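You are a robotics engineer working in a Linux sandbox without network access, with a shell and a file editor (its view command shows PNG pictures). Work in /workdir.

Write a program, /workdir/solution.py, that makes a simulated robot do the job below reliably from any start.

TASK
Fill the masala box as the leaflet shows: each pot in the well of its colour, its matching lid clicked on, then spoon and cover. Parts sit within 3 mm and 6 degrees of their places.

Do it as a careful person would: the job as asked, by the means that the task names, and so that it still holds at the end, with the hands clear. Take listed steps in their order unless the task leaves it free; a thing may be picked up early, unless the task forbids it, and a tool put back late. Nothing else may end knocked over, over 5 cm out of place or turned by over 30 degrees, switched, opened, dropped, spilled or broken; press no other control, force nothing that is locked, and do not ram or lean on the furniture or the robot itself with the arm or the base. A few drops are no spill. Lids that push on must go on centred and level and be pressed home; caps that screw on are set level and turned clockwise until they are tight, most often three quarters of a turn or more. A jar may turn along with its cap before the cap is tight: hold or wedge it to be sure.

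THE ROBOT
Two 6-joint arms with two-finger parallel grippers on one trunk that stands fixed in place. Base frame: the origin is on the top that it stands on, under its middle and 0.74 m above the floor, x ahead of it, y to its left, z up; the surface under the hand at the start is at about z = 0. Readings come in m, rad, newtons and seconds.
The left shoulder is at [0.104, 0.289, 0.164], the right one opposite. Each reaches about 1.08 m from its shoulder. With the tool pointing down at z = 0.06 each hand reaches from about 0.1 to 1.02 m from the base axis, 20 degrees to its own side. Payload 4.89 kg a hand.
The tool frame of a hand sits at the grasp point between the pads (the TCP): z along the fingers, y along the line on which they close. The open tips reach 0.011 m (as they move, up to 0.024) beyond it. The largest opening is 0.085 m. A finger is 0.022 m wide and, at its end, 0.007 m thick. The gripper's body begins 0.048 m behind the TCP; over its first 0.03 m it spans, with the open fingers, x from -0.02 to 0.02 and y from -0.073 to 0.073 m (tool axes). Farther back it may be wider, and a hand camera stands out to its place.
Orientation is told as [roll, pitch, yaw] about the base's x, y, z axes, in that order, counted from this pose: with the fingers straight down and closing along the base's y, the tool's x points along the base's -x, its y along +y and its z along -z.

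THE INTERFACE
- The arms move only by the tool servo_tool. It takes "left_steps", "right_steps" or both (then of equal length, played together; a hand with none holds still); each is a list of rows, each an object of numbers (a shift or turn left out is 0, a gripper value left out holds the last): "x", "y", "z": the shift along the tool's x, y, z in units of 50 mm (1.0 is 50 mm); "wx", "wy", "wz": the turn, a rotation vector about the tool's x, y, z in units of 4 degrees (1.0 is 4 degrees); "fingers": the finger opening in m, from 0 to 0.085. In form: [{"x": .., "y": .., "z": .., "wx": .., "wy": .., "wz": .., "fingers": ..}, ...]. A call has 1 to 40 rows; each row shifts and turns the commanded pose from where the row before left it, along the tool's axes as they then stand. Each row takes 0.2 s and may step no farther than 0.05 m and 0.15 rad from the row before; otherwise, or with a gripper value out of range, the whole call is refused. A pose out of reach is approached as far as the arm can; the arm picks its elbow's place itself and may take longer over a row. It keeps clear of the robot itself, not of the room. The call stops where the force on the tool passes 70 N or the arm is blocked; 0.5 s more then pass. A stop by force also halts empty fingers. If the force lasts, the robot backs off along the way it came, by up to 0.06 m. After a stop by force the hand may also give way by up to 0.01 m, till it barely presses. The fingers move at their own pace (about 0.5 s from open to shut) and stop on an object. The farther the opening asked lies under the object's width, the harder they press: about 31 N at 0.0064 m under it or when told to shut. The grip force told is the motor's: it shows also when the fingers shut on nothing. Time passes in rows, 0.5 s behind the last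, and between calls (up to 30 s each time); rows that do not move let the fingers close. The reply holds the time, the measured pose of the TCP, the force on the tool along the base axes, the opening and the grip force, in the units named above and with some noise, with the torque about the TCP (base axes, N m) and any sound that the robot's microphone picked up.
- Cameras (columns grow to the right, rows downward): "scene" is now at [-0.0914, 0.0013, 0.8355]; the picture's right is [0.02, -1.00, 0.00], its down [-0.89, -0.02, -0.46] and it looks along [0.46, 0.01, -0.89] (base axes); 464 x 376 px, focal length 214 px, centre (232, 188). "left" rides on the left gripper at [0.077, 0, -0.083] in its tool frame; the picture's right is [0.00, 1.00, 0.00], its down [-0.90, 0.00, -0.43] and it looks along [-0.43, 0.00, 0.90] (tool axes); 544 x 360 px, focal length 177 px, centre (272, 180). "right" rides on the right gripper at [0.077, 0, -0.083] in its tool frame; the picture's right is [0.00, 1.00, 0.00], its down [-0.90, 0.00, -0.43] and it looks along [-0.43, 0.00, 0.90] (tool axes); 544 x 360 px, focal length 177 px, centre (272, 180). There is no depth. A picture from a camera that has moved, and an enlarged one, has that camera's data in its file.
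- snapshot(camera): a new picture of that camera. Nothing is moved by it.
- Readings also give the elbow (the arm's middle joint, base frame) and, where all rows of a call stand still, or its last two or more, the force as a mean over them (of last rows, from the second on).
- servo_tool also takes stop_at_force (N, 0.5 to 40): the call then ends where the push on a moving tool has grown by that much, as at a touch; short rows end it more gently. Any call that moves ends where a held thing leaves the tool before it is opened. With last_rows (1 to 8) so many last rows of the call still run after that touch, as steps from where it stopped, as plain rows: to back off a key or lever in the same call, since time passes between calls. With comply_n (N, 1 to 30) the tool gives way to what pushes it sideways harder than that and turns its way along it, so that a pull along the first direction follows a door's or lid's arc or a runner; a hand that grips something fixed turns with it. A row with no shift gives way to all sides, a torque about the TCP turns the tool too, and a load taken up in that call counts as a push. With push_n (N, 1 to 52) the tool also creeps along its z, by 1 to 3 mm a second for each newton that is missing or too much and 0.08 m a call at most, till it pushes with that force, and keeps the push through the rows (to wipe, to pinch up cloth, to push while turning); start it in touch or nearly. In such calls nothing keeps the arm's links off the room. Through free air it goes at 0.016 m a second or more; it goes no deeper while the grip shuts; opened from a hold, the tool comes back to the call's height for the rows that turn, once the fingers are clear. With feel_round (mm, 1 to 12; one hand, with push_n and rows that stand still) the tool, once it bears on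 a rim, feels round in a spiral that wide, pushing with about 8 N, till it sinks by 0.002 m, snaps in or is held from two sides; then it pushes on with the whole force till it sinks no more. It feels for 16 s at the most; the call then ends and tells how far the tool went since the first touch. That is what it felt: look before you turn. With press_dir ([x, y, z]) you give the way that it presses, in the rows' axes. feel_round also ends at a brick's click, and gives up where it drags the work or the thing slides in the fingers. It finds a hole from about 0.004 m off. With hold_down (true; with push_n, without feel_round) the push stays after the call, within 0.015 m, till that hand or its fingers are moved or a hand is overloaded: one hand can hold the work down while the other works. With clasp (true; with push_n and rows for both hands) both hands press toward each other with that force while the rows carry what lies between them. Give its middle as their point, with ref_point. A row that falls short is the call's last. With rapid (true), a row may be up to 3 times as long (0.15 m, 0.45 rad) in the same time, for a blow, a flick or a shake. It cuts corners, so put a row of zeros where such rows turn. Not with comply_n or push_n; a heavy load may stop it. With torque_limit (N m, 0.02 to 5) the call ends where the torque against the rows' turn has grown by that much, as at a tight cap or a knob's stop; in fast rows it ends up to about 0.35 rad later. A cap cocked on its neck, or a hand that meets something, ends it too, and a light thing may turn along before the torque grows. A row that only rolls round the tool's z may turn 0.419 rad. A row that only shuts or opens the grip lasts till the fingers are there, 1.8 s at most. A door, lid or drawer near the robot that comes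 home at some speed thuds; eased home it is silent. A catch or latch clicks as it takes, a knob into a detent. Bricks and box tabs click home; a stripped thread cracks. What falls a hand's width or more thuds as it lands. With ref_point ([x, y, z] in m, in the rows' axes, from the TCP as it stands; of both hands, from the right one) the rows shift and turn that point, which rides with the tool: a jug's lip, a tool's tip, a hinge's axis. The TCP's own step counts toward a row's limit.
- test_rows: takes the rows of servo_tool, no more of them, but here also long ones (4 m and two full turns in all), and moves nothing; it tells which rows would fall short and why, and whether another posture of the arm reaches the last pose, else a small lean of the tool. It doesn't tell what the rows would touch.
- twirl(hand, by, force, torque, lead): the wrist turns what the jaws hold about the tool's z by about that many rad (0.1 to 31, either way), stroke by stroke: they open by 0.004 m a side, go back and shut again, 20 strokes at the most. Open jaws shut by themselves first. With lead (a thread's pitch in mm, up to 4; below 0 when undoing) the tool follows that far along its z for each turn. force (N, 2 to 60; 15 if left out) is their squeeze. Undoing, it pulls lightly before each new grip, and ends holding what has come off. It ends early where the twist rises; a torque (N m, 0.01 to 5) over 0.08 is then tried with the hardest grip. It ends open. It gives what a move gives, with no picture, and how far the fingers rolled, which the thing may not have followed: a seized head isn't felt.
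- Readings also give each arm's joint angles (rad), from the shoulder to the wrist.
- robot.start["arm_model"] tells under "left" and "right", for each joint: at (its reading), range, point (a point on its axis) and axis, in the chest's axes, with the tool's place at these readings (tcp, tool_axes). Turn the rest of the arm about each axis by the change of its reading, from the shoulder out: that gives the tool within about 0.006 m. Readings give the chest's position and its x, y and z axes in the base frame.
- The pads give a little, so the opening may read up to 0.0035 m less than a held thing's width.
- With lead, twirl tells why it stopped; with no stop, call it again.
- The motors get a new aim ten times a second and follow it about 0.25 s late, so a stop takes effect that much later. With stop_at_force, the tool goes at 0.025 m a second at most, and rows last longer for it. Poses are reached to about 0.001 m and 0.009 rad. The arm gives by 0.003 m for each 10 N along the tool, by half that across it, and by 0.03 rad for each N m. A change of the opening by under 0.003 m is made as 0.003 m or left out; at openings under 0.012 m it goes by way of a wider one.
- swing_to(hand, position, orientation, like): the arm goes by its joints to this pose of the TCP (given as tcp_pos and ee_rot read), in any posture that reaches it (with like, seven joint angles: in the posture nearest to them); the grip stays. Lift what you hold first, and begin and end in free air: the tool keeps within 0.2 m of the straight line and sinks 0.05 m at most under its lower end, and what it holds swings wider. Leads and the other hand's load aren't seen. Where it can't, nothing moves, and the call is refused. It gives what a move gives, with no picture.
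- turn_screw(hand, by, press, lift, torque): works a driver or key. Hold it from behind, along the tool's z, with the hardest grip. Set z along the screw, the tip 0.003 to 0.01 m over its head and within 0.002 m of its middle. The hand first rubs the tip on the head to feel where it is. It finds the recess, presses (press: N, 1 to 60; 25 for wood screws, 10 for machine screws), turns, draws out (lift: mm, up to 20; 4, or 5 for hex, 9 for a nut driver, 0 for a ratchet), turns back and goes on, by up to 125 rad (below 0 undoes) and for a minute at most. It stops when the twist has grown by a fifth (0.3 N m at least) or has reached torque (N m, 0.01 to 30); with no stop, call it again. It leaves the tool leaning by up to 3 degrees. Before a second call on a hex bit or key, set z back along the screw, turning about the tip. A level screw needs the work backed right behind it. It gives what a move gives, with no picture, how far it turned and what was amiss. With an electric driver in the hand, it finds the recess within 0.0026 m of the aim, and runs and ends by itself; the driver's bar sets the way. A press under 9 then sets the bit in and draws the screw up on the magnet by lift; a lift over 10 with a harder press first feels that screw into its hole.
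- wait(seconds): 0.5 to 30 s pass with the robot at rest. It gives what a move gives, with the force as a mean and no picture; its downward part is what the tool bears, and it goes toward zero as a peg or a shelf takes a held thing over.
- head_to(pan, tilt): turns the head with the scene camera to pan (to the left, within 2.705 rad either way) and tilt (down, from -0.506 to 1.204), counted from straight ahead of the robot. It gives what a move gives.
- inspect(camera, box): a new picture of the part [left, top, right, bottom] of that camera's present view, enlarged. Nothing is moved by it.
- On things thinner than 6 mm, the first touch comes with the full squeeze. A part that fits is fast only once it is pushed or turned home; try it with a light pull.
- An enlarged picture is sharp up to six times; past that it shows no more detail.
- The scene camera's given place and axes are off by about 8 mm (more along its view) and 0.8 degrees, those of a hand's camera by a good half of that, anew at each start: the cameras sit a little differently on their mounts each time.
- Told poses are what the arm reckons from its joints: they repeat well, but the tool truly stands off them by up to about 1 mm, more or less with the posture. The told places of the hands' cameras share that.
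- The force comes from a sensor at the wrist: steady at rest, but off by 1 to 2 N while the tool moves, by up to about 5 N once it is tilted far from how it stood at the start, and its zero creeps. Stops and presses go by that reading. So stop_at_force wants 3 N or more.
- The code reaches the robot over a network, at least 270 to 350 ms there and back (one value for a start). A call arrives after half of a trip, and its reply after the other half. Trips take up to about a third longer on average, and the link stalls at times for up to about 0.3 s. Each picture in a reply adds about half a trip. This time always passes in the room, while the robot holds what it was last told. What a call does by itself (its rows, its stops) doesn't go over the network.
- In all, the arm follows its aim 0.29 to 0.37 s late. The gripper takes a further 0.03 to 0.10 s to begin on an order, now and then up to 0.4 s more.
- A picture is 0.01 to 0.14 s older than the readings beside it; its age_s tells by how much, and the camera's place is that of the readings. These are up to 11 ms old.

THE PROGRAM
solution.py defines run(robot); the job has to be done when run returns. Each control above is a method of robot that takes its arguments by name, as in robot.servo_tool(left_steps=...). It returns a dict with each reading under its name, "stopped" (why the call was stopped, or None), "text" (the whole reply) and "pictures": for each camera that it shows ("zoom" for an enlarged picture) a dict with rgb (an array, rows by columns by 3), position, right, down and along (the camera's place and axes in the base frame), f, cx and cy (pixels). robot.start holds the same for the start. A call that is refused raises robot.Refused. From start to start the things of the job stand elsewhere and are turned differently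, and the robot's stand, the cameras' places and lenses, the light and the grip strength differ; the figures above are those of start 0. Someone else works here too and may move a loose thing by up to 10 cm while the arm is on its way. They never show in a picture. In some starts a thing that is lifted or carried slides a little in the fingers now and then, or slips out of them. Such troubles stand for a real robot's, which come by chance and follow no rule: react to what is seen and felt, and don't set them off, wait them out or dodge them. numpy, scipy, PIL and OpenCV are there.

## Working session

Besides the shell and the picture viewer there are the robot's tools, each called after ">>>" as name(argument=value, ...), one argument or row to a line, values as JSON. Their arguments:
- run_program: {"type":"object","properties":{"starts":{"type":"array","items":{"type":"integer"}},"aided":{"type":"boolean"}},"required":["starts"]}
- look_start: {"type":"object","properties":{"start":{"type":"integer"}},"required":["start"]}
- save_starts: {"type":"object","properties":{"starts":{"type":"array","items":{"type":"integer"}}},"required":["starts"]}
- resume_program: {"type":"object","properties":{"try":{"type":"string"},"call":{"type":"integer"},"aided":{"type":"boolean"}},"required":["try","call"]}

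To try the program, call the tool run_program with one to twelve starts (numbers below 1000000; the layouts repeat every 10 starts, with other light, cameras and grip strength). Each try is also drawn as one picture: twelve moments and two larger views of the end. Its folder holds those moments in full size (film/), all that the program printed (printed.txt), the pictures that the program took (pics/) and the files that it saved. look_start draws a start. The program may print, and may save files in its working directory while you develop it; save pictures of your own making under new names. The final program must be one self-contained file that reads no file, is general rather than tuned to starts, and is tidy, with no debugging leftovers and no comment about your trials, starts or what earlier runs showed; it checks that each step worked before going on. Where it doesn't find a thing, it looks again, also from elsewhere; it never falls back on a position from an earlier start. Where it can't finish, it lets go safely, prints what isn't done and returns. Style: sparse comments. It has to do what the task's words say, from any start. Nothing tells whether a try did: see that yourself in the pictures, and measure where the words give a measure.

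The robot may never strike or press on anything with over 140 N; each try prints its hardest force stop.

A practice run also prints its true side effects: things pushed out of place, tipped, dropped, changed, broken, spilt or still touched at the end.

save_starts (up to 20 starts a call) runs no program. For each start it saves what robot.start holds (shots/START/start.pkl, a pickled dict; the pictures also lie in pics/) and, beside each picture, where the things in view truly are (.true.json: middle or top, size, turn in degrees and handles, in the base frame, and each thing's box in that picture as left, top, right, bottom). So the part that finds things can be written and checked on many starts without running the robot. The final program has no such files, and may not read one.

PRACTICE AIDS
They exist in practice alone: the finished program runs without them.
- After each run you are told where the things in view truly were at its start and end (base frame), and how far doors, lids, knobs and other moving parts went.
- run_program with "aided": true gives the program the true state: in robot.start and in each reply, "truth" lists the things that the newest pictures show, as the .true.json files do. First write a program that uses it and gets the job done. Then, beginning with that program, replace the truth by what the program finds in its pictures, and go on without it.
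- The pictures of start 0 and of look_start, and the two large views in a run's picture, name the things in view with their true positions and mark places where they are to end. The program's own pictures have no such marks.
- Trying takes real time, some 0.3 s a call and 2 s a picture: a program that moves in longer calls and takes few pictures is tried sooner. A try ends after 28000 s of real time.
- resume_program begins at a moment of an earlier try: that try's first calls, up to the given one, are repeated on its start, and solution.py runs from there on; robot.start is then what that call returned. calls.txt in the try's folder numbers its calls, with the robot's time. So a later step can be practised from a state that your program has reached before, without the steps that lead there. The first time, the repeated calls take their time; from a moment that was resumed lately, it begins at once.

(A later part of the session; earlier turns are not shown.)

```bash
cd /workdir; cat src/a_head.py src/b_vision.py
```

```text
"""Fill a masala box as its leaflet shows: pots, lids, spoon, cover.

Poses are 4x4 matrices in the base frame. A part's frame lies at the middle of its underside.
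A hand's frame lies at the TCP, with z up the tool and x pointing away from the camera.
"""
import copy
import itertools
from collections import namedtuple

import cv2
import numpy as np
from scipy.optimize import least_squares, linear_sum_assignment
from scipy.spatial.transform import Rotation

UP = np.array([0.0, 0.0, 1.0])
TOOL_AXES = np.array([-1.0, 1.0, -1.0])

# The wells in the leaflet's order, in the frame of the box.
WELLS = {"yellow": (-0.066, 0.070), "red": (0.0, 0.070), "green": (0.066, 0.070), "brown": (-0.066, 0.004),
         "black": (0.0, 0.004), "white": (0.066, 0.004), "pink": (-0.066, -0.062)}
WELL_RADIUS, BLOCK_HALF, BLOCK_TOP, BOX_HALF, PLINTH_TOP = 0.0238, 0.103, 0.038, 0.113, 0.020
SLOT, SLOT_HALF, RAIL_TOP = (0.035, -0.066), (0.0558, 0.0155), 0.043
CUP_AT, CUP_RADIUS, BAR_HALF, BAR_HEIGHT = 0.038, 0.012, 0.006, 0.012
COVER_TOP, WINDOW_HALF, KNOB_RADIUS = 0.058, 0.088, 0.015
TRAY_HALF, TRAY_RIM = (0.150, 0.161), 0.012
CARRY = 0.083  # carried things pass at this height
SURE = 0.42  # the least support for an outline that is really there

# Colours as (log brightness, log red/green, log blue/green), counted from the block's wood.
WOOD = (4.85, 0.24, -0.38)
TINTS = {
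    "pot": {"yellow": (-0.58, 0.09, -1.45), "red": (-0.93, 0.89, -0.01), "green": (-0.74, -0.36, -0.26),
            "brown": (-0.69, 0.12, -0.05), "black": (-1.36, -0.10, 0.32), "white": (0.40, -0.20, 0.34),
            "pink": (-0.09, 0.10, 0.31)},
    "lid": {"yellow": (-0.08, -0.02, -0.78), "red": (-0.51, 0.89, 0.27), "green": (-0.47, -0.78, -0.19),
            "brown": (-0.68, 0.08, 0.14), "black": (-0.79, -0.20, 0.36), "white": (0.40, -0.20, 0.34),
            "pink": (0.04, 0.24, 0.52)}}


class Setback(Exception):
    """A step did not go as it should."""


# Poses

def frame(position=(0.0, 0.0, 0.0), yaw=0.0, lean=0.0):
    pose = np.eye(4)
    pose[:3, :3] = Rotation.from_euler("ZY", [yaw, lean]).as_matrix()
    pose[:3, 3] = position
    return pose


def twist(delta):
    """The pose(s) for a shift and a rotation vector."""
    delta = np.asarray(delta, float)
    pose = np.tile(np.eye(4), delta.shape[:-1] + (1, 1))
    pose[..., :3, :3] = Rotation.from_rotvec(delta[..., 3:]).as_matrix()
    pose[..., :3, 3] = delta[..., :3]
    return pose


def relative(a, b):
    return np.linalg.inv(a) @ b


def offset(a, b):
    """Shift and rotation vector from pose a to pose b, along a's axes."""
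    step = relative(a, b)
    return np.r_[step[:3, 3], Rotation.from_matrix(step[:3, :3]).as_rotvec()]


def shifted(pose, by):
    return frame(by) @ pose


def raised(pose, by):
    return shifted(pose, by * UP)


def apply(pose, points):
    return np.asarray(points, float) @ np.swapaxes(pose[..., :3, :3], -1, -2) + pose[..., None, :3, 3]


def heading(pose):
    return np.arctan2(pose[1, 0], pose[0, 0])


def tilt(pose):
    return np.arccos(np.clip(pose[2, 2], -1, 1))


def turned_to(pose, yaw):
    """The same pose, turned about its own z to this heading."""
    return pose @ frame(yaw=yaw - heading(pose))


def apart(a, b):
    return np.hypot(*(a[:2, 3] - b[:2, 3]))


def wrap(angle):
    return (angle + np.pi) % (2 * np.pi) - np.pi


# Outlines: rows of a point and its tangent, in the part's frame, as seen from the point `eye`.

def ring(radius, z, count=36, centre=(0.0, 0.0), facing=None, eye=None):
    angle = np.arange(count) * 2 * np.pi / count
    out = np.c_[np.cos(angle), np.sin(angle), np.zeros(count)]
    curve = np.c_[np.r_[centre, z] + radius * out, np.cross(UP, out)]
    if facing:
        sight = eye - curve[:, :3]
        curve = curve[facing * ((out * sight).sum(1) / np.linalg.norm(sight, axis=1) - 0.08) > 0]
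    return curve


def line(a, b, count):
    a, b = np.array(a, float), np.array(b, float)
    share = (np.arange(count)[:, None] + 0.5) / count
    return np.c_[a + share * (b - a), np.tile((b - a) / np.linalg.norm(b - a), (count, 1))]


def rectangle(half, z, spacing, centre=(0.0, 0.0)):
    corners = [np.r_[centre + np.multiply(half, s), z] for s in ((1, 1), (-1, 1), (-1, -1), (1, -1), (1, 1))]
    return np.vstack([line(a, b, round(np.linalg.norm(b - a) / spacing) + 1) for a, b in itertools.pairwise(corners)])


def pot_outline(eye):
    near = [(0.0212, POT.height), (POT.radius, 0.0324), (POT.radius, 0.0229), (POT.radius, 0.0035)]
    far = [(0.0228, 0.0463), (0.0212, 0.0402)]
    return np.vstack([ring(radius, z, 48, facing=facing, eye=eye)
                      for facing, rings in ((1, near), (-1, far)) for radius, z in rings])


def lid_outline(eye):
    return np.vstack([ring(LID.radius, 0.0107, 64), ring(0.025, LID.height, 24),
                      ring(LID.radius, 0, 64, facing=1, eye=eye)])


def spoon_outline(eye):
    curves = [ring(radius, SPOON.height, 24, (CUP_AT, 0)) for radius in (CUP_RADIUS, 0.010)]
    for y in (-BAR_HALF, BAR_HALF):
        z = 0.001 if eye[1] / y > 1 else BAR_HEIGHT - 0.001
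        curves.append(line((0.003 - SPOON.radius, y, z), (CUP_AT - 0.015, y, z), 24))
    z = 0.001 if eye[0] < -SPOON.radius else BAR_HEIGHT - 0.001
    return np.vstack(curves + [line((-SPOON.radius, -0.004, z), (-SPOON.radius, 0.004, z), 6)])


def cover_outline(eye):
    return np.vstack([rectangle(0.1123, COVER_TOP, 0.009), rectangle(0.1038, COVER_TOP, 0.018),
                      rectangle(WINDOW_HALF, COVER_TOP + 0.001, 0.007), ring(KNOB_RADIUS, 0.0804)])


def tray_outline(eye):
    return rectangle(TRAY_HALF, TRAY_RIM, 0.01)


def box_outline(eye, contents=()):
    rails = [line((SLOT[0] - SLOT_HALF[0], y, RAIL_TOP), (SLOT[0] + SLOT_HALF[0], y, RAIL_TOP), 16)
             for middle in (SLOT[1] - SLOT_HALF[1], SLOT[1] + SLOT_HALF[1])
             for y in [middle + np.sign(middle - eye[1]) * 0.0017]]
    curve = np.vstack([ring(WELL_RADIUS, BLOCK_TOP, 24, centre) for centre in WELLS.values()]
                      + [rectangle(BLOCK_HALF, BLOCK_TOP, 0.006)] + rails)
    for part in contents:
        centre, top = part.seated[:2, 3], part.seated[2, 3] + part.kind.height - 0.0013
        sight = eye - curve[:, :3]
        run = sight[:, :2] * ((top - curve[:, 2]) / sight[:, 2]).clip(1e-6)[:, None]
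        share = (((centre - curve[:, :2]) * run).sum(1) / (run * run).sum(1)).clip(0, 1)
        clear = np.linalg.norm(curve[:, :2] + share[:, None] * run - centre, axis=1) > part.kind.radius + 0.002
        curve = np.vstack([curve[clear], ring(part.kind.radius, top, 16, centre)])
    return curve


# width: between the fingers; tips: their height on the part; seat: the part's height in the box;
# astray: how much higher it may be let go; turns: the headings in which it fits.
Kind = namedtuple("Kind", "name outline radius height width tips seat astray turns")
POT = Kind("pot", pot_outline, 0.0229, 0.046, 0.046, 0.026, PLINTH_TOP, 0.006, 24)
LID = Kind("lid", lid_outline, 0.0263, 0.012, 0.0526, 0.002, 0.058, 0.003, 24)
SPOON = Kind("spoon", spoon_outline, 0.05, 0.014, 2 * BAR_HALF, 0.0062, BLOCK_TOP, 0.003, 1)
COVER = Kind("cover", cover_outline, 0.16, 0.083, 2 * KNOB_RADIUS, 0.064, PLINTH_TOP, 0.004, 4)


# Solids: clouds of points in the part's frame.

def drum(radius, height, centre=(0.0, 0.0)):
    return np.vstack([ring(radius, z, 16, centre)[:, :3] for z in (0, height)])


def brick(low, high):
    return np.array(list(itertools.product(*zip(low, high))))


def slab(half, z, spacing, centre=(0.0, 0.0)):
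    insets = np.arange(0, np.min(half) - 0.001, spacing)
    return np.vstack([rectangle(np.subtract(half, inset), z, spacing, centre)[:, :3] for inset in insets])


def pieces(kind):
    """The convex pieces of a part that block the view."""
    if kind is SPOON:
        return [brick((-kind.radius, -0.008, 0), (CUP_AT, 0.008, 0.014)), drum(0.014, 0.015, (CUP_AT, 0))]
    if kind is COVER:
        side = brick((WINDOW_HALF - 0.002, -BOX_HALF, 0), (BOX_HALF + 0.002, BOX_HALF, COVER_TOP))
        return [apply(frame(yaw=k * np.pi / 2), side) for k in range(4)] + [drum(0.017, 0.025) + COVER_TOP * UP]
    return [drum(kind.radius + 0.002, kind.height + 0.001)]


def roof(kind):
    """Points all over the top of a part."""
    if kind is SPOON:
        return np.vstack([slab((kind.radius, BAR_HALF), BAR_HEIGHT, 0.004), drum(CUP_RADIUS, kind.height, (CUP_AT, 0))])
    if kind is COVER:
        return np.vstack([slab(BOX_HALF, COVER_TOP, 0.008), drum(KNOB_RADIUS, kind.height)])
    return np.vstack([ring(kind.radius - inset, kind.height, 48)[:, :3] for inset in (0, 0.006, 0.012)])


# Patterns: where on a map a thing shows its colour, and where it does not.

def square(x, y, half):
    return (np.abs(x) < np.ravel(half)[0]) & (np.abs(y) < np.ravel(half)[-1])


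def box_masks(x, y):
    block = square(x, y, BLOCK_HALF)
    holes = np.any([(np.hypot(x - a, y - b) < WELL_RADIUS) | square(x - a, y - b + 0.031, (0.023, 0.006))
                    for a, b in WELLS.values()], axis=0)
    return block & ~holes, holes | (square(x, y, BLOCK_HALF + 0.01) & ~block)


def spoon_masks(x, y):
    def grown(by):
        return (np.hypot(x - CUP_AT, y) < CUP_RADIUS + by) | square(x + 0.01, y, (0.04 + by, BAR_HALF + by))
    return grown(0) & (np.hypot(x - CUP_AT, y) > 0.008), grown(0.012) & ~grown(0.005)


def cover_masks(x, y):
    return (square(x, y, BOX_HALF) & ~square(x, y, WINDOW_HALF),
            square(x, y, 0.05) | (square(x, y, BOX_HALF + 0.04) & ~square(x, y, BOX_HALF + 0.02)))


def tray_masks(x, y):
    inside = square(x, y, TRAY_HALF)
    return inside & ~square(x, y, np.subtract(TRAY_HALF, 0.02)), square(x, y, np.add(TRAY_HALF, 0.015)) & ~inside


Pattern = namedtuple("Pattern", "masks colour height size step period")
BOX_PATTERN = Pattern(box_masks, (0, 0, 0), BLOCK_TOP, 0.17, 0.004, 2 * np.pi)
SPOON_PATTERN = Pattern(spoon_masks, (-0.1, 0, 0.05), BAR_HEIGHT, 0.065, 0.002, 2 * np.pi)
COVER_PATTERN = Pattern(cover_masks, (-0.75, 0.15, 0.08), COVER_TOP, 0.22, 0.004, np.pi / 2)
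TRAY_PATTERN = Pattern(tray_masks, (0.25, -0.17, 0.30), TRAY_RIM, 0.25, 0.004, np.pi)


# Seeing

def tint(rgb):
    level = np.log(np.asarray(rgb, np.float32) + 8)
    return np.stack([level.mean(-1), level[..., 0] - level[..., 1], level[..., 2] - level[..., 1]], -1)


def tint_gap(a, b):
    return np.linalg.norm((np.asarray(a) - b) * (0.3, 1.0, 0.7), axis=-1)


def sample(image, pixels):
    flat = np.asarray(pixels, np.float32).reshape(-1, pixels.shape[-2], 2)
    values = cv2.remap(image, flat, None, cv2.INTER_LINEAR, borderMode=cv2.BORDER_REPLICATE)
    return values.reshape(pixels.shape[:-1] + image.shape[2:])


def edge_tensor(rgb, blur):
    level = cv2.GaussianBlur(np.log(rgb.astype(np.float32) + 40), (0, 0), blur) * 300 * blur
    down, right = np.gradient(level, axis=(0, 1))
    return np.dstack([(right * right).sum(2), (right * down).sum(2), (down * down).sum(2)])


def edge_across(tensor, normal):
    x, y = normal[..., 0], normal[..., 1]
    return np.sqrt(np.maximum(x * x * tensor[..., 0] + 2 * x * y * tensor[..., 1] + y * y * tensor[..., 2], 0))


def edge_support(tensor, normal):
    """From 0 to 1: how clearly there is an edge with this normal."""
    across = edge_across(tensor, normal)
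    along = np.sqrt(np.maximum(tensor[..., 0] + tensor[..., 2] - across ** 2, 0))
    return np.maximum(across - along, 0) / (across + 8)


class Camera:
    """How a camera truly sits on its mount, and how it shows the block's wood."""

    def __init__(self):
        self.mount, self.wood = np.eye(4), np.array(WOOD)


class View:
    def __init__(self, picture, camera):
        self.camera, self.rgb = camera, np.asarray(picture["rgb"], np.uint8)
        self.told = frame(picture["position"])
        axes = np.transpose([picture["right"], picture["down"], picture["along"]])
        self.told[:3, :3] = Rotation.from_matrix(axes).as_matrix()
        self.focus, self.centre = picture["f"], np.array([picture["cx"], picture["cy"]]) - 0.5
        self.free = np.pad(np.ones(np.subtract(self.rgb.shape[:2], 8), np.float32), 4)
        self.tensors = {}

    @property
    def pose(self):
        return self.told @ self.camera.mount

    def local(self, points):
        pose = self.pose
        return (points - pose[:3, 3]) @ pose[:3, :3]

    def pixels(self, points):
        seen = self.local(points)
        return np.clip(self.centre + self.focus * seen[..., :2] / np.maximum(seen[..., 2:], 1e-4), -9000, 9000)

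    def scale(self, pose):
        """Pixels per metre at a part."""
        return self.focus / max(self.local(pose[:3, 3])[2], 0.05)

    def window(self, points):
        """The box of the picture to enlarge so as to show these points."""
        size = np.array(self.rgb.shape[1::-1])
        pixels = np.clip(self.pixels(points), 0, size)
        low, high = pixels.min(0), pixels.max(0)
        extent = size * np.clip(((high - low) / size).max(), 1 / 6, 1)
        corner = np.clip((low + high - extent) / 2, 0, size - extent)
        return [int(round(value)) for value in (*corner, *(corner + extent))]

    def without(self, pose, solids):
        """The same view with these convex solids masked."""
        view = copy.copy(self)
        view.free = self.free.copy()
        for solid in solids:
            points = apply(pose, solid)
            if self.local(points)[:, 2].min() > 0.005:
                cv2.fillConvexPoly(view.free, cv2.convexHull(self.pixels(points).astype(np.int32)), 0)
        return view

    def sees(self, points):
        return sample(self.free, self.pixels(points)) > 0.99

    def tensor(self, blur):
        blur = round(max(blur, 0.8), 1)
        if blur not in self.tensors:
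            self.tensors[blur] = edge_tensor(self.rgb, blur)
        return self.tensors[blur]

    def plan(self, grid, z, step):
        """The picture as from straight above on the plane z, and where it is to be trusted."""
        points = np.dstack([grid, np.full(grid.shape[:2], z)])
        eye = self.pose[:3, 3]
        blur = max(0.4, 0.4 * step * self.focus / (eye[2] - z))
        steep = np.linalg.norm(grid - eye[:2], axis=2) < 1.4 * (eye[2] - z)
        return sample(cv2.GaussianBlur(self.rgb, (0, 0), blur), self.pixels(points)), self.sees(points) & steep


class Trace:
    """The points of an outline that a view has in sight, with their normals in the picture."""

    def __init__(self, view, outline, pose):
        curve = outline(relative(pose, view.pose)[:3, 3])
        curve = curve[view.sees(apply(pose, curve[:, :3]))]
        self.view, self.points, self.scale = view, curve[:, :3], view.scale(pose)
        self.start = self.pixels(pose)
        along = view.pixels(apply(pose, self.points + 1e-4 * curve[:, 3:])) - self.start
        self.normals = along[:, ::-1] * (1, -1) / (np.linalg.norm(along, axis=1, keepdims=True) + 1e-9)

    def pixels(self, pose):
        return self.view.pixels(apply(pose, self.points))

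    def score(self, pose, blur):
        return edge_support(sample(self.view.tensor(blur * self.scale), self.pixels(pose)), self.normals).sum(-1)

    def match(self, reach):
        """Find the nearest edges. Gives a function that tells by how many pixels a pose misses them."""
        width = max(1.5, reach * self.scale)
        shifts, normals = np.linspace(-width, width, 21), self.normals[:, None]
        tensor = sample(self.view.tensor(width / 6), self.start[:, None] + shifts[:, None] * normals)
        strength = edge_across(tensor, normals)
        peak = (strength * np.exp(-0.5 * (shifts / width) ** 2))[:, 1:-1].argmax(1) + 1
        near = np.take_along_axis(strength, np.clip(peak[:, None] + np.arange(-2, 3), 0, 20), 1)
        weight = np.maximum(near - 0.7 * near.max(1, keepdims=True), 0) + 1e-9
        found = shifts[peak] + (weight @ np.arange(-2, 3)) / weight.sum(1) * (shifts[1] - shifts[0])
        trust = near[:, 2] ** 2 / (near[:, 2] ** 2 + 15 ** 2) * (np.abs(peak - 10) < 9)
        return lambda pose: trust * (((self.pixels(pose) - self.start) * self.normals).sum(1) - found)


def traces(views, outline, pose):
    return [trace for trace in (Trace(view, outline, pose) for view in views) if len(trace.points) >= 12]


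def support(views, outline, pose):
    """From 0 to 1: how well the pictures show this outline there."""
    seen = traces(views, outline, pose)
    return sum(trace.score(pose, 0.00025) for trace in seen) / max(40, sum(len(trace.points) for trace in seen))


def refine(views, outline, pose, free, reach):
    seen = traces(views, outline, pose)
    if not seen:
        return pose
    matches, scale = [trace.match(reach) for trace in seen], np.mean([trace.scale for trace in seen])
    pull = 0.1 * scale * np.array([1, 1, 1, 0.03, 0.03, 0.03])[free]

    def misses(values):
        moved = pose @ twist(values @ np.eye(6)[free])
        return np.concatenate([match(moved) for match in matches] + [values * pull])

    best = least_squares(misses, np.zeros(len(free)), loss="cauchy", f_scale=max(0.4, 0.25 * reach * scale),
                         x_scale=1 / pull, max_nfev=12)
    return pose @ twist(best.x @ np.eye(6)[free])


def fit(views, outline, pose, spans, step=0.001, loose=()):
    """Search round a pose along its own axes (x, y, z, roll, pitch, yaw). Gives the best pose and its support."""
    seen = traces(views, outline, pose)
    if not seen:
        return pose, 0.0
    points = np.vstack([trace.points for trace in seen])
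    steps = np.repeat([step, step / np.linalg.norm(points - points.mean(0), axis=1).mean()], 3)
    counts = np.ceil(np.pad(spans, (0, 6 - len(spans))) / steps).astype(int)
    nodes = np.array(list(itertools.product(*(range(-count, count + 1) for count in counts))))
    middle = points.mean(0) * UP
    poses = pose @ frame(middle) @ twist(nodes * steps) @ frame(-middle)
    scores = np.concatenate([sum(trace.score(some, step / 2) for trace in seen)
                             for some in np.array_split(poses, 1 + len(poses) // 2000)])
    free, results = sorted({*np.flatnonzero(spans), *loose}), []
    while len(results) < 3 and scores.max() >= 0:
        best = scores.argmax()
        scores[np.abs(nodes - nodes[best]).max(1) <= 2] = -1
        result = poses[best]
        for reach in (1.5 * step, step, 0.0006):
            result = refine(views, outline, result, free, reach)
        results.append((result, support(views, outline, result)))
    return likeliest(results)


def likeliest(fits):
    return max(fits, key=lambda result: result[1])


def ground(centre, half, step):
    axis = np.arange(-half, half + step / 2, step)
    return np.dstack(np.meshgrid(centre[0] + axis, centre[1] + axis))


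def peaks(scores, radius, count):
    scores = scores.copy()
    for _ in range(count):
        row, column = np.unravel_index(scores.argmax(), scores.shape)
        yield row, column
        cv2.circle(scores, (int(column), int(row)), int(radius), -1, -1)


def find_pattern(views, pattern, centre, half, floor=0.0, count=1):
    """The likeliest poses of a thing, by the pattern of its colour."""
    grid = ground(centre, half, pattern.step)
    total, weight = np.zeros((2,) + grid.shape[:2], np.float32)
    for view in views:
        image, valid = view.plan(grid, floor + pattern.height, pattern.step)
        total += valid * np.exp(-0.5 * (tint_gap(tint(image) - view.camera.wood, pattern.colour) / 0.13) ** 2)
        weight += valid
    layers = total / np.maximum(weight, 1), np.minimum(weight, 1)
    local = ground((0, 0), pattern.step * round(pattern.size / pattern.step), pattern.step)

    def mean(mask):
        kernel = mask.astype(np.float32) / mask.sum()
        likeness, known = (cv2.filter2D(layer, -1, kernel, borderType=cv2.BORDER_CONSTANT) for layer in layers)
        return likeness / np.maximum(known, 0.7)

    yaws = np.arange(0, pattern.period, np.radians(5))
    masks = [pattern.masks(*np.moveaxis(local @ frame(yaw=yaw)[:2, :2], 2, 0)) for yaw in yaws]
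    maps = np.array([mean(inside) - mean(outside) for inside, outside in masks])
    return [frame((*grid[row, column], floor), yaws[maps[:, row, column].argmax()])
            for row, column in peaks(maps.max(0), 0.4 * pattern.size / pattern.step, count)]


def find_rounds(views, kind, centre, half, floor, count):
    """The likeliest places of pots or lids, by their round edge in all the views."""
    step = 0.0015
    grid = ground(centre, half, step)
    total, weight = np.zeros((2,) + grid.shape[:2], np.float32)
    for view in views:
        image, valid = view.plan(grid, floor + kind.height - 0.0015, step)
        tensor = edge_tensor(image, 1.0)
        edges, share = np.zeros_like(total), np.zeros_like(total)
        for angle in np.arange(12) * np.pi / 12:
            normal = np.array([np.cos(angle), np.sin(angle)], np.float32)
            across = edge_support(tensor, normal) * valid
            for shift in (normal, -normal):
                by = np.round(shift[::-1] * (kind.radius - 0.0005) / step).astype(int)
                edges += np.roll(across, by, (0, 1)) / 24
                share += np.roll(valid, by, (0, 1)) / 24
        total += edges * (share > 0.7)
        weight += share * (share > 0.7)
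    return [frame((*grid[row, column], floor)) for row, column in peaks(total / (weight + 0.25), 0.02 / step, count)]


def tint_at(views, points):
    """The colour at these points, with highlights left out."""
    seen = [tint(sample(view.rgb, view.pixels(points)))[view.sees(points)] - view.camera.wood for view in views]
    tints = np.vstack(seen)
    if len(tints) < 6:
        return np.full(3, 9.0)
    return np.median(tints[tints[:, 0] <= np.percentile(tints[:, 0], 70)], axis=0)


def colour_gaps(views, kind, pose):
    """How far the top of a pot or lid is from each of the colours."""
    z = 0.041 if kind is POT else kind.height
    seen = tint_at(views, apply(pose, np.vstack([ring(radius, z, 12)[:, :3] for radius in (0.004, 0.009, 0.013)])))
    return {colour: tint_gap(seen, model) for colour, model in TINTS[kind.name].items()}


def balance(views, box):
    spots = itertools.product((-0.096, -0.033, 0.033, 0.096), (0.085, 0.07, 0.055, 0.02, 0.004, -0.012), [BLOCK_TOP])
    views[0].camera.wood += tint_at(views, apply(box, list(spots)))


def calibrate(views, poses):
    """Find how a hand's camera sits on its mount from the box's pose in each view. Gives the box's true pose."""
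    camera = views[0].camera
    prior = np.repeat([200, 100], 3)
    state = np.r_[offset(np.eye(4), camera.mount), poses[0][:2, 3], heading(poses[0])]

    def unpack(values):
        camera.mount = twist(values[:6])
        return frame((*values[6:8], 0), values[8])

    def misses(values, matches):
        pose = unpack(values)
        return np.concatenate([match(pose) for match in matches] + [values[:6] * prior])

    for reach, soft in ((0.001, 10.0), (0.0015, 0.5), (0.0008, 0.4)):
        matches = [Trace(view, box_outline, pose).match(reach) for view, pose in zip(views, poses)]
        state = least_squares(misses, state, loss="soft_l1", f_scale=soft, x_scale=1e-3, args=(matches,)).x
        poses = [unpack(state)] * len(views)
    return poses[0]
```

```bash
cd /workdir; cat src/c_arm.py; cat dev/wrap.py dev/mk.sh dev/show.sh
```

```text
# Moving

def tip_reach(gap):
    """How far the finger tips stand out beyond the TCP."""
    return np.interp(gap, (0.014, 0.03, 0.046, 0.053, 0.063, 0.085), (0.0242, 0.0234, 0.0216, 0.0204, 0.018, 0.0108))


def finger_blocks(gap):
    """The fingers and the palm as boxes (low and high corner) in the hand's frame."""
    y, z = gap / 2, -tip_reach(gap)
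    finger = np.array([[(-0.011, y, z), (0.011, y + 0.0075, z + 0.019)],
                       [(-0.011, y, z + 0.019), (0.011, y + 0.014, z + 0.038)],
                       [(-0.02, y - 0.002, z + 0.036), (0.02, 0.05 + 0.27 * gap, 0.078)]])
    return np.sort(np.vstack([finger, finger * (1, -1, 1), [[(-0.03, -0.045, 0.055), (0.03, 0.045, 0.08)]]]), axis=1)


def clearance(hand, gaps, points):
    """The least distance between these points and the hand with its wrist and camera."""
    body = [[(-0.045, -0.045, 0.06), (0.045, 0.045, 0.3)], [(-0.105, -0.045, 0.065), (-0.03, 0.045, 0.13)]]
    blocks = np.vstack([body] + [finger_blocks(gap) for gap in gaps])
    local = apply(np.linalg.inv(hand), points)
    local = local[(np.abs(local[:, :2]) < 0.12).all(1) & (local[:, 2] > -0.04)]
    outside = np.maximum(blocks[:, :1] - local, local - blocks[:, 1:])
    return (np.linalg.norm(outside.clip(0), axis=2) + outside.max(2).clip(max=0)).min(initial=1)


class Arm:
    WRIST, SIDE_STEP, NEAREST, TURN_LIMIT = 0.242, 0.134, 0.255, 2.9
    EYE = frame((-0.077, 0, 0.083), np.pi / 2) @ twist((0, 0, 0, np.radians(154.46), 0, 0))

    def __init__(self, robot, side):
        self.robot, self.side, self.sign = robot, side, 1 if side == "left" else -1
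        self.foot = np.add(robot.start["chest position"], robot.start["arm_model"][side]["point"][0])[:2]
        self.camera, self.bias, self.heard = Camera(), np.zeros(6), ""
        self.lens = View(robot.start["pictures"][side], self.camera)
        self.note(robot.start)
        self.sight(self.lens, 1.0)

    def settle(self, pose, aim):
        """The motors follow their aim in small steps, so the aim is kept beside the pose."""
        slack = np.repeat([0.00055, 0.0052], 3)
        self.pose, self.aim = pose, pose if aim is None else pose @ twist(np.clip(offset(pose, aim), -slack, slack))

    def note(self, reply, aim=None):
        turn = Rotation.from_euler("xyz", reply[self.side + "_ee_rot"]).as_rotvec()
        self.settle(shifted(twist(self.bias) @ twist((0, 0, 0, *turn)), reply[self.side + "_tcp_pos"]), aim)
        self.gap, self.force = reply[self.side + "_finger_gap"], np.array(reply[self.side + "_wrist_force"])
        self.heard += str(reply.get("heard") or "")

    def sight(self, view, weight=0.5):
        """The camera's told place differs a little from the readings; all poses are kept in the camera's terms."""
        pose = view.told @ np.linalg.inv(self.EYE)
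        self.bias += weight * (offset(self.pose, pose).reshape(2, 3) @ self.pose[:3, :3].T).ravel()
        self.settle(pose, self.aim)

    def look(self, points=None):
        """A picture from the hand's camera, enlarged round these points, with the fingers masked."""
        if points is None:
            picture = self.robot.snapshot(camera=self.side)["pictures"][self.side]
        else:
            self.lens.told = self.pose @ self.EYE
            picture = self.robot.inspect(camera=self.side, box=self.lens.window(points))["pictures"]["zoom"]
        view = View(picture, self.camera)
        self.sight(view)
        return view.without(self.pose, [brick(low - 0.0007, high + 0.0007) for low, high in finger_blocks(self.gap)])

    @staticmethod
    def row(before, after):
        step = offset(before, after) * np.r_[TOOL_AXES / 0.05, TOOL_AXES / np.radians(4)]
        return dict(zip(("x", "y", "z", "wx", "wy", "wz"), map(float, step)))

    def play(self, rows, aim=None, **options):
        reply = self.robot.servo_tool(**{self.side + "_steps": rows}, **options)
        self.note(reply, None if reply["stopped"] else aim)
        return reply["stopped"]

    def grip(self, opening):
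        self.play([{"fingers": float(opening)}], self.aim)

    def move(self, *poses, step=0.049, fingers=None, **options):
        """Go through these poses in straight lines. Gives the reason if it was stopped."""
        way = [self.aim]
        for pose in poses:
            start, delta = way[-1], offset(way[-1], pose)
            count = int(max(np.linalg.norm(delta[:3]) / step, np.linalg.norm(delta[3:]) / 0.14)) + 1
            way += [start @ twist(delta * share) for share in np.arange(1, count + 1) / count]
        extra = {} if fingers is None else {"fingers": float(fingers)}
        for first in range(0, len(way) - 1, 40):
            some = way[first:first + 41]
            if stopped := self.play([self.row(a, b) | extra for a, b in itertools.pairwise(some)], some[-1], **options):
                return stopped
        return None

    def reach(self, *poses, **options):
        stopped = self.move(*poses, **options)
        miss = offset(self.pose, poses[-1])
        if stopped or np.linalg.norm(miss[:3]) > 0.006 or np.linalg.norm(miss[3:]) > 0.05:
            raise Setback(f"the {self.side} hand did not arrive ({stopped or 'out of reach'})")

    def wrist(self, pose):
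        return pose[:2, 3] + self.WRIST * pose[:2, 2] - self.foot

    def plane(self, wrist):
        """The heading at which the last joint is in the middle of its range."""
        return np.arctan2(wrist[1], wrist[0]) + self.sign * np.arcsin(min(1, self.SIDE_STEP / np.linalg.norm(wrist)))

    def posture(self, pose):
        wrist = self.wrist(pose)
        return np.r_[wrist, pose[2, 3], wrap(heading(pose) - self.plane(wrist)), np.arctan2(-pose[2, 0], pose[2, 2])]

    def suits(self, pose):
        posture = self.posture(pose)
        return np.linalg.norm(posture[:2]) >= self.NEAREST and abs(posture[3]) < self.TURN_LIMIT

    def route(self, goal, height):
        """A way up to a safe height, round the arm's own foot and down to the goal."""
        ends = [raised(pose, max(0, height - pose[2, 3])) for pose in (self.aim, goal)]
        a, b = map(self.posture, ends)
        nearest = min(0.29, np.linalg.norm(a[:2]), np.linalg.norm(b[:2]))
        count = int(max(np.linalg.norm((b - a)[:3]) / 0.035, np.abs(b - a)[3:].max() / 0.11)) + 1
        way = []
        for values in np.linspace(a, b, count + 1)[1:-1]:
            wrist = values[:2] * max(1, nearest / np.linalg.norm(values[:2]))
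            pose = frame(yaw=self.plane(wrist) + values[3], lean=values[4])
            way.append(shifted(pose, (*(wrist - self.wrist(pose)), values[2])))
        return [ends[0], *way, ends[1], goal]

    def travel(self, goal, height=0.12, **options):
        self.reach(*self.route(goal, height), **options)

    def can_go(self, poses):
        way = [self.aim, *self.route(poses[0], 0.12)[:-1:3], *poses]
        rows = [self.row(a, b) for a, b in itertools.pairwise(way)]
        return "fall short" not in self.robot.test_rows(**{self.side + "_steps": rows})["text"]


# ---- dev only ----
import pickle as _pickle, traceback as _tb, builtins as _bi, time as _time
_log = open("dev.txt", "w"); _views = []; _state = dict(n=0, t=0.0, truth={}); _fits = []
def log(*a):
    _bi.print(f"[{_state['n']} {_state['t']:.0f}s]", *a, file=_log, flush=True)
def mm(v): return "(" + ",".join("%.1f" % (x * 1e3) for x in np.ravel(v)) + ")"
def ps(p): return "None" if p is None else mm(p[:3, 3]) + "y%.1f t%.1f" % (np.degrees(heading(p)), np.degrees(tilt(p)))
class Spy:
    def __init__(s, robot):
        s._r = robot; s.start = robot.start; s.Refused = robot.Refused; s._see(robot.start)
        if "left" not in robot.start.get("pictures", {}) or "scene" not in robot.start["pictures"]:
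            s.start = {**robot.start, **robot.wait(seconds=0.5)}
            s.start["pictures"] = {c: robot.snapshot(camera=c)["pictures"][c] for c in ("scene", "left", "right")}; _state["n"] += 4
    def _see(s, r):
        _state["t"] = r.get("time_s", _state["t"])
        for t in r.get("truth", []) or []: _state["truth"][t["name"]] = t
    def __getattr__(s, name):
        def call(**k):
            r = getattr(s._r, name)(**k); _state["n"] += 1; s._see(r)
            if name == "servo_tool":
                side = "left" if "left_steps" in k else "right"
                opts = " ".join(f"{a}={np.round(b, 2)}" for a, b in k.items() if not a.endswith("_steps"))
                extra = {a[:40]: str(b)[:90] for a, b in r.items() if a not in s.start and a != "truth" and "joints allow" not in a and "mean force" not in a and not a.startswith("stopped in")}
                log("   mv", side[0], len(k[side + "_steps"]), opts, mm(r[side + "_tcp_pos"]), "%.2f %.2f %.2f" % tuple(r[side + "_ee_rot"]), "F", r[side + "_wrist_force"], "gap", r[side + "_finger_gap"], r[side + "_grasp_force"], ("STOP " + r["stopped"].split(": ", 1)[-1][:90].replace("the force on the tool changed by as much as was asked; the commanded pose now lies on the ", "touch")) if r["stopped"] else "", extra or "")
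            elif name == "test_rows" and "fall short" in r["text"]:
                log("   test", r["text"][:160].replace("\n", " "))
            return r
        return call
_look = Arm.look
def _spy_look(self, *a, **k):
    view = _look(self, *a, **k)
    view.n = _state["n"]
    _views.append(dict(n=view.n, side=self.side, jpg=cv2.imencode(".png", view.rgb)[1], told=view.told.copy(), f=view.focus, c=view.centre + 0.5, hand=self.pose.copy(), gap=self.gap, mount=self.camera.mount.copy(), wood=self.camera.wood.copy(), truth=dict(_state["truth"])))
    return view
Arm.look = _spy_look
_fit = fit
def fit(views, outline, pose, *a, **k):
    out = _fit(views, outline, pose, *a, **k)
    n = [getattr(v, "n", -1) for v in views]; seen = traces(views, outline, out[0])
    _fits.append(dict(n=n[0] if len(n) == 1 else tuple(n), kind=outline.__name__, guess=pose.copy(), pose=out[0].copy(), q=out[1], args=a, kw=k, points=seen[0].points if seen else np.zeros((0, 3)), free=np.packbits(views[0].free > 0.5)))
    log("    fit" if len(n) > 1 else "  fit", n[0] if len(n) == 1 else len(n), outline.__name__[:-8], ps(out[0]), "q%.2f" % out[1], "n%d" % sum(len(t.points) for t in seen), "moved", mm((out[0] - pose)[:3, 3]))
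    return out
def _setback(self, *a):
    Exception.__init__(self, *a); log("SETBACK", *a)
Setback.__init__ = _setback
_jobs = []
def _hook(name, after=None):
    old = getattr(Job, name)
    def new(self, *a, **k):
        if not _jobs: _jobs.append(self)
        if after is None: log("==", name, *[x for x in a if isinstance(x, (Part, int))])
        t = _time.process_time(); out = old(self, *a, **k)
        if after: after(self, out, _time.process_time() - t, *a)
        return out
    setattr(Job, name, new)
for _n in ("bring", "click", "adjust", "survey"): _hook(_n)
_hook("adjust", lambda j, o, t, n, arm: log(" calib", arm.side, mm(offset(np.eye(4), arm.camera.mount)), ps(j.box), np.round(arm.camera.wood, 2)))
_hook("take_stock", lambda j, o, t, v: log(" stock %.0fs" % t, "tray", ps(j.tray), "; ".join(f"{p} {mm(p.pose[:3, 3]) if p.pose is not None else None}" for p in j.small if p.seated is None)))
_hook("choose", lambda j, o, t, arm, part, ways: log(" chose %.0fs" % t, ps(o), "room", mm(clearance(o, (part.opening, part.kind.width), j.obstacles(part))), "r", mm(np.linalg.norm(arm.wrist(o)))))
_hook("weigh_up", lambda j, o, t, arm, part, v: log(" held", ps(part.held)))
_hook("examine", lambda j, o, t, arm, part: log(" SEATED", part, mm((part.seated - part.seat)[:3, 3]), "y%.1f t%.1f" % (np.degrees(heading(part.seated)), np.degrees(tilt(part.seated)))))
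_run = run
def run(robot):
    try:
        _run(Spy(robot))
    except Exception:
        log(_tb.format_exc()); _bi.print("CRASH", _tb.format_exc()[-500:])
    finally:
        _pickle.dump(dict(views=_views, fits=_fits), open("views.pkl", "wb"))
#!/bin/bash
# mk.sh [extra files...] : build solution.py
cd /workdir; cat src/a_head.py src/b_vision.py src/c_arm.py "$@" > solution.py; python3 -m py_compile solution.py && wc -l solution.py
#!/bin/bash
sed -E 's/  mv / mv /; s/\{"?.?(left|right)(_mean| joints).*$//; s/stopped in row ([0-9]+) \([a-z]+ hand\): the force on the tool changed.*/STOP row \1/; s/\{.name.: [^,]*, //; s/.size.: \[[^]]*\], //; s/ +/ /g' "$@"
```

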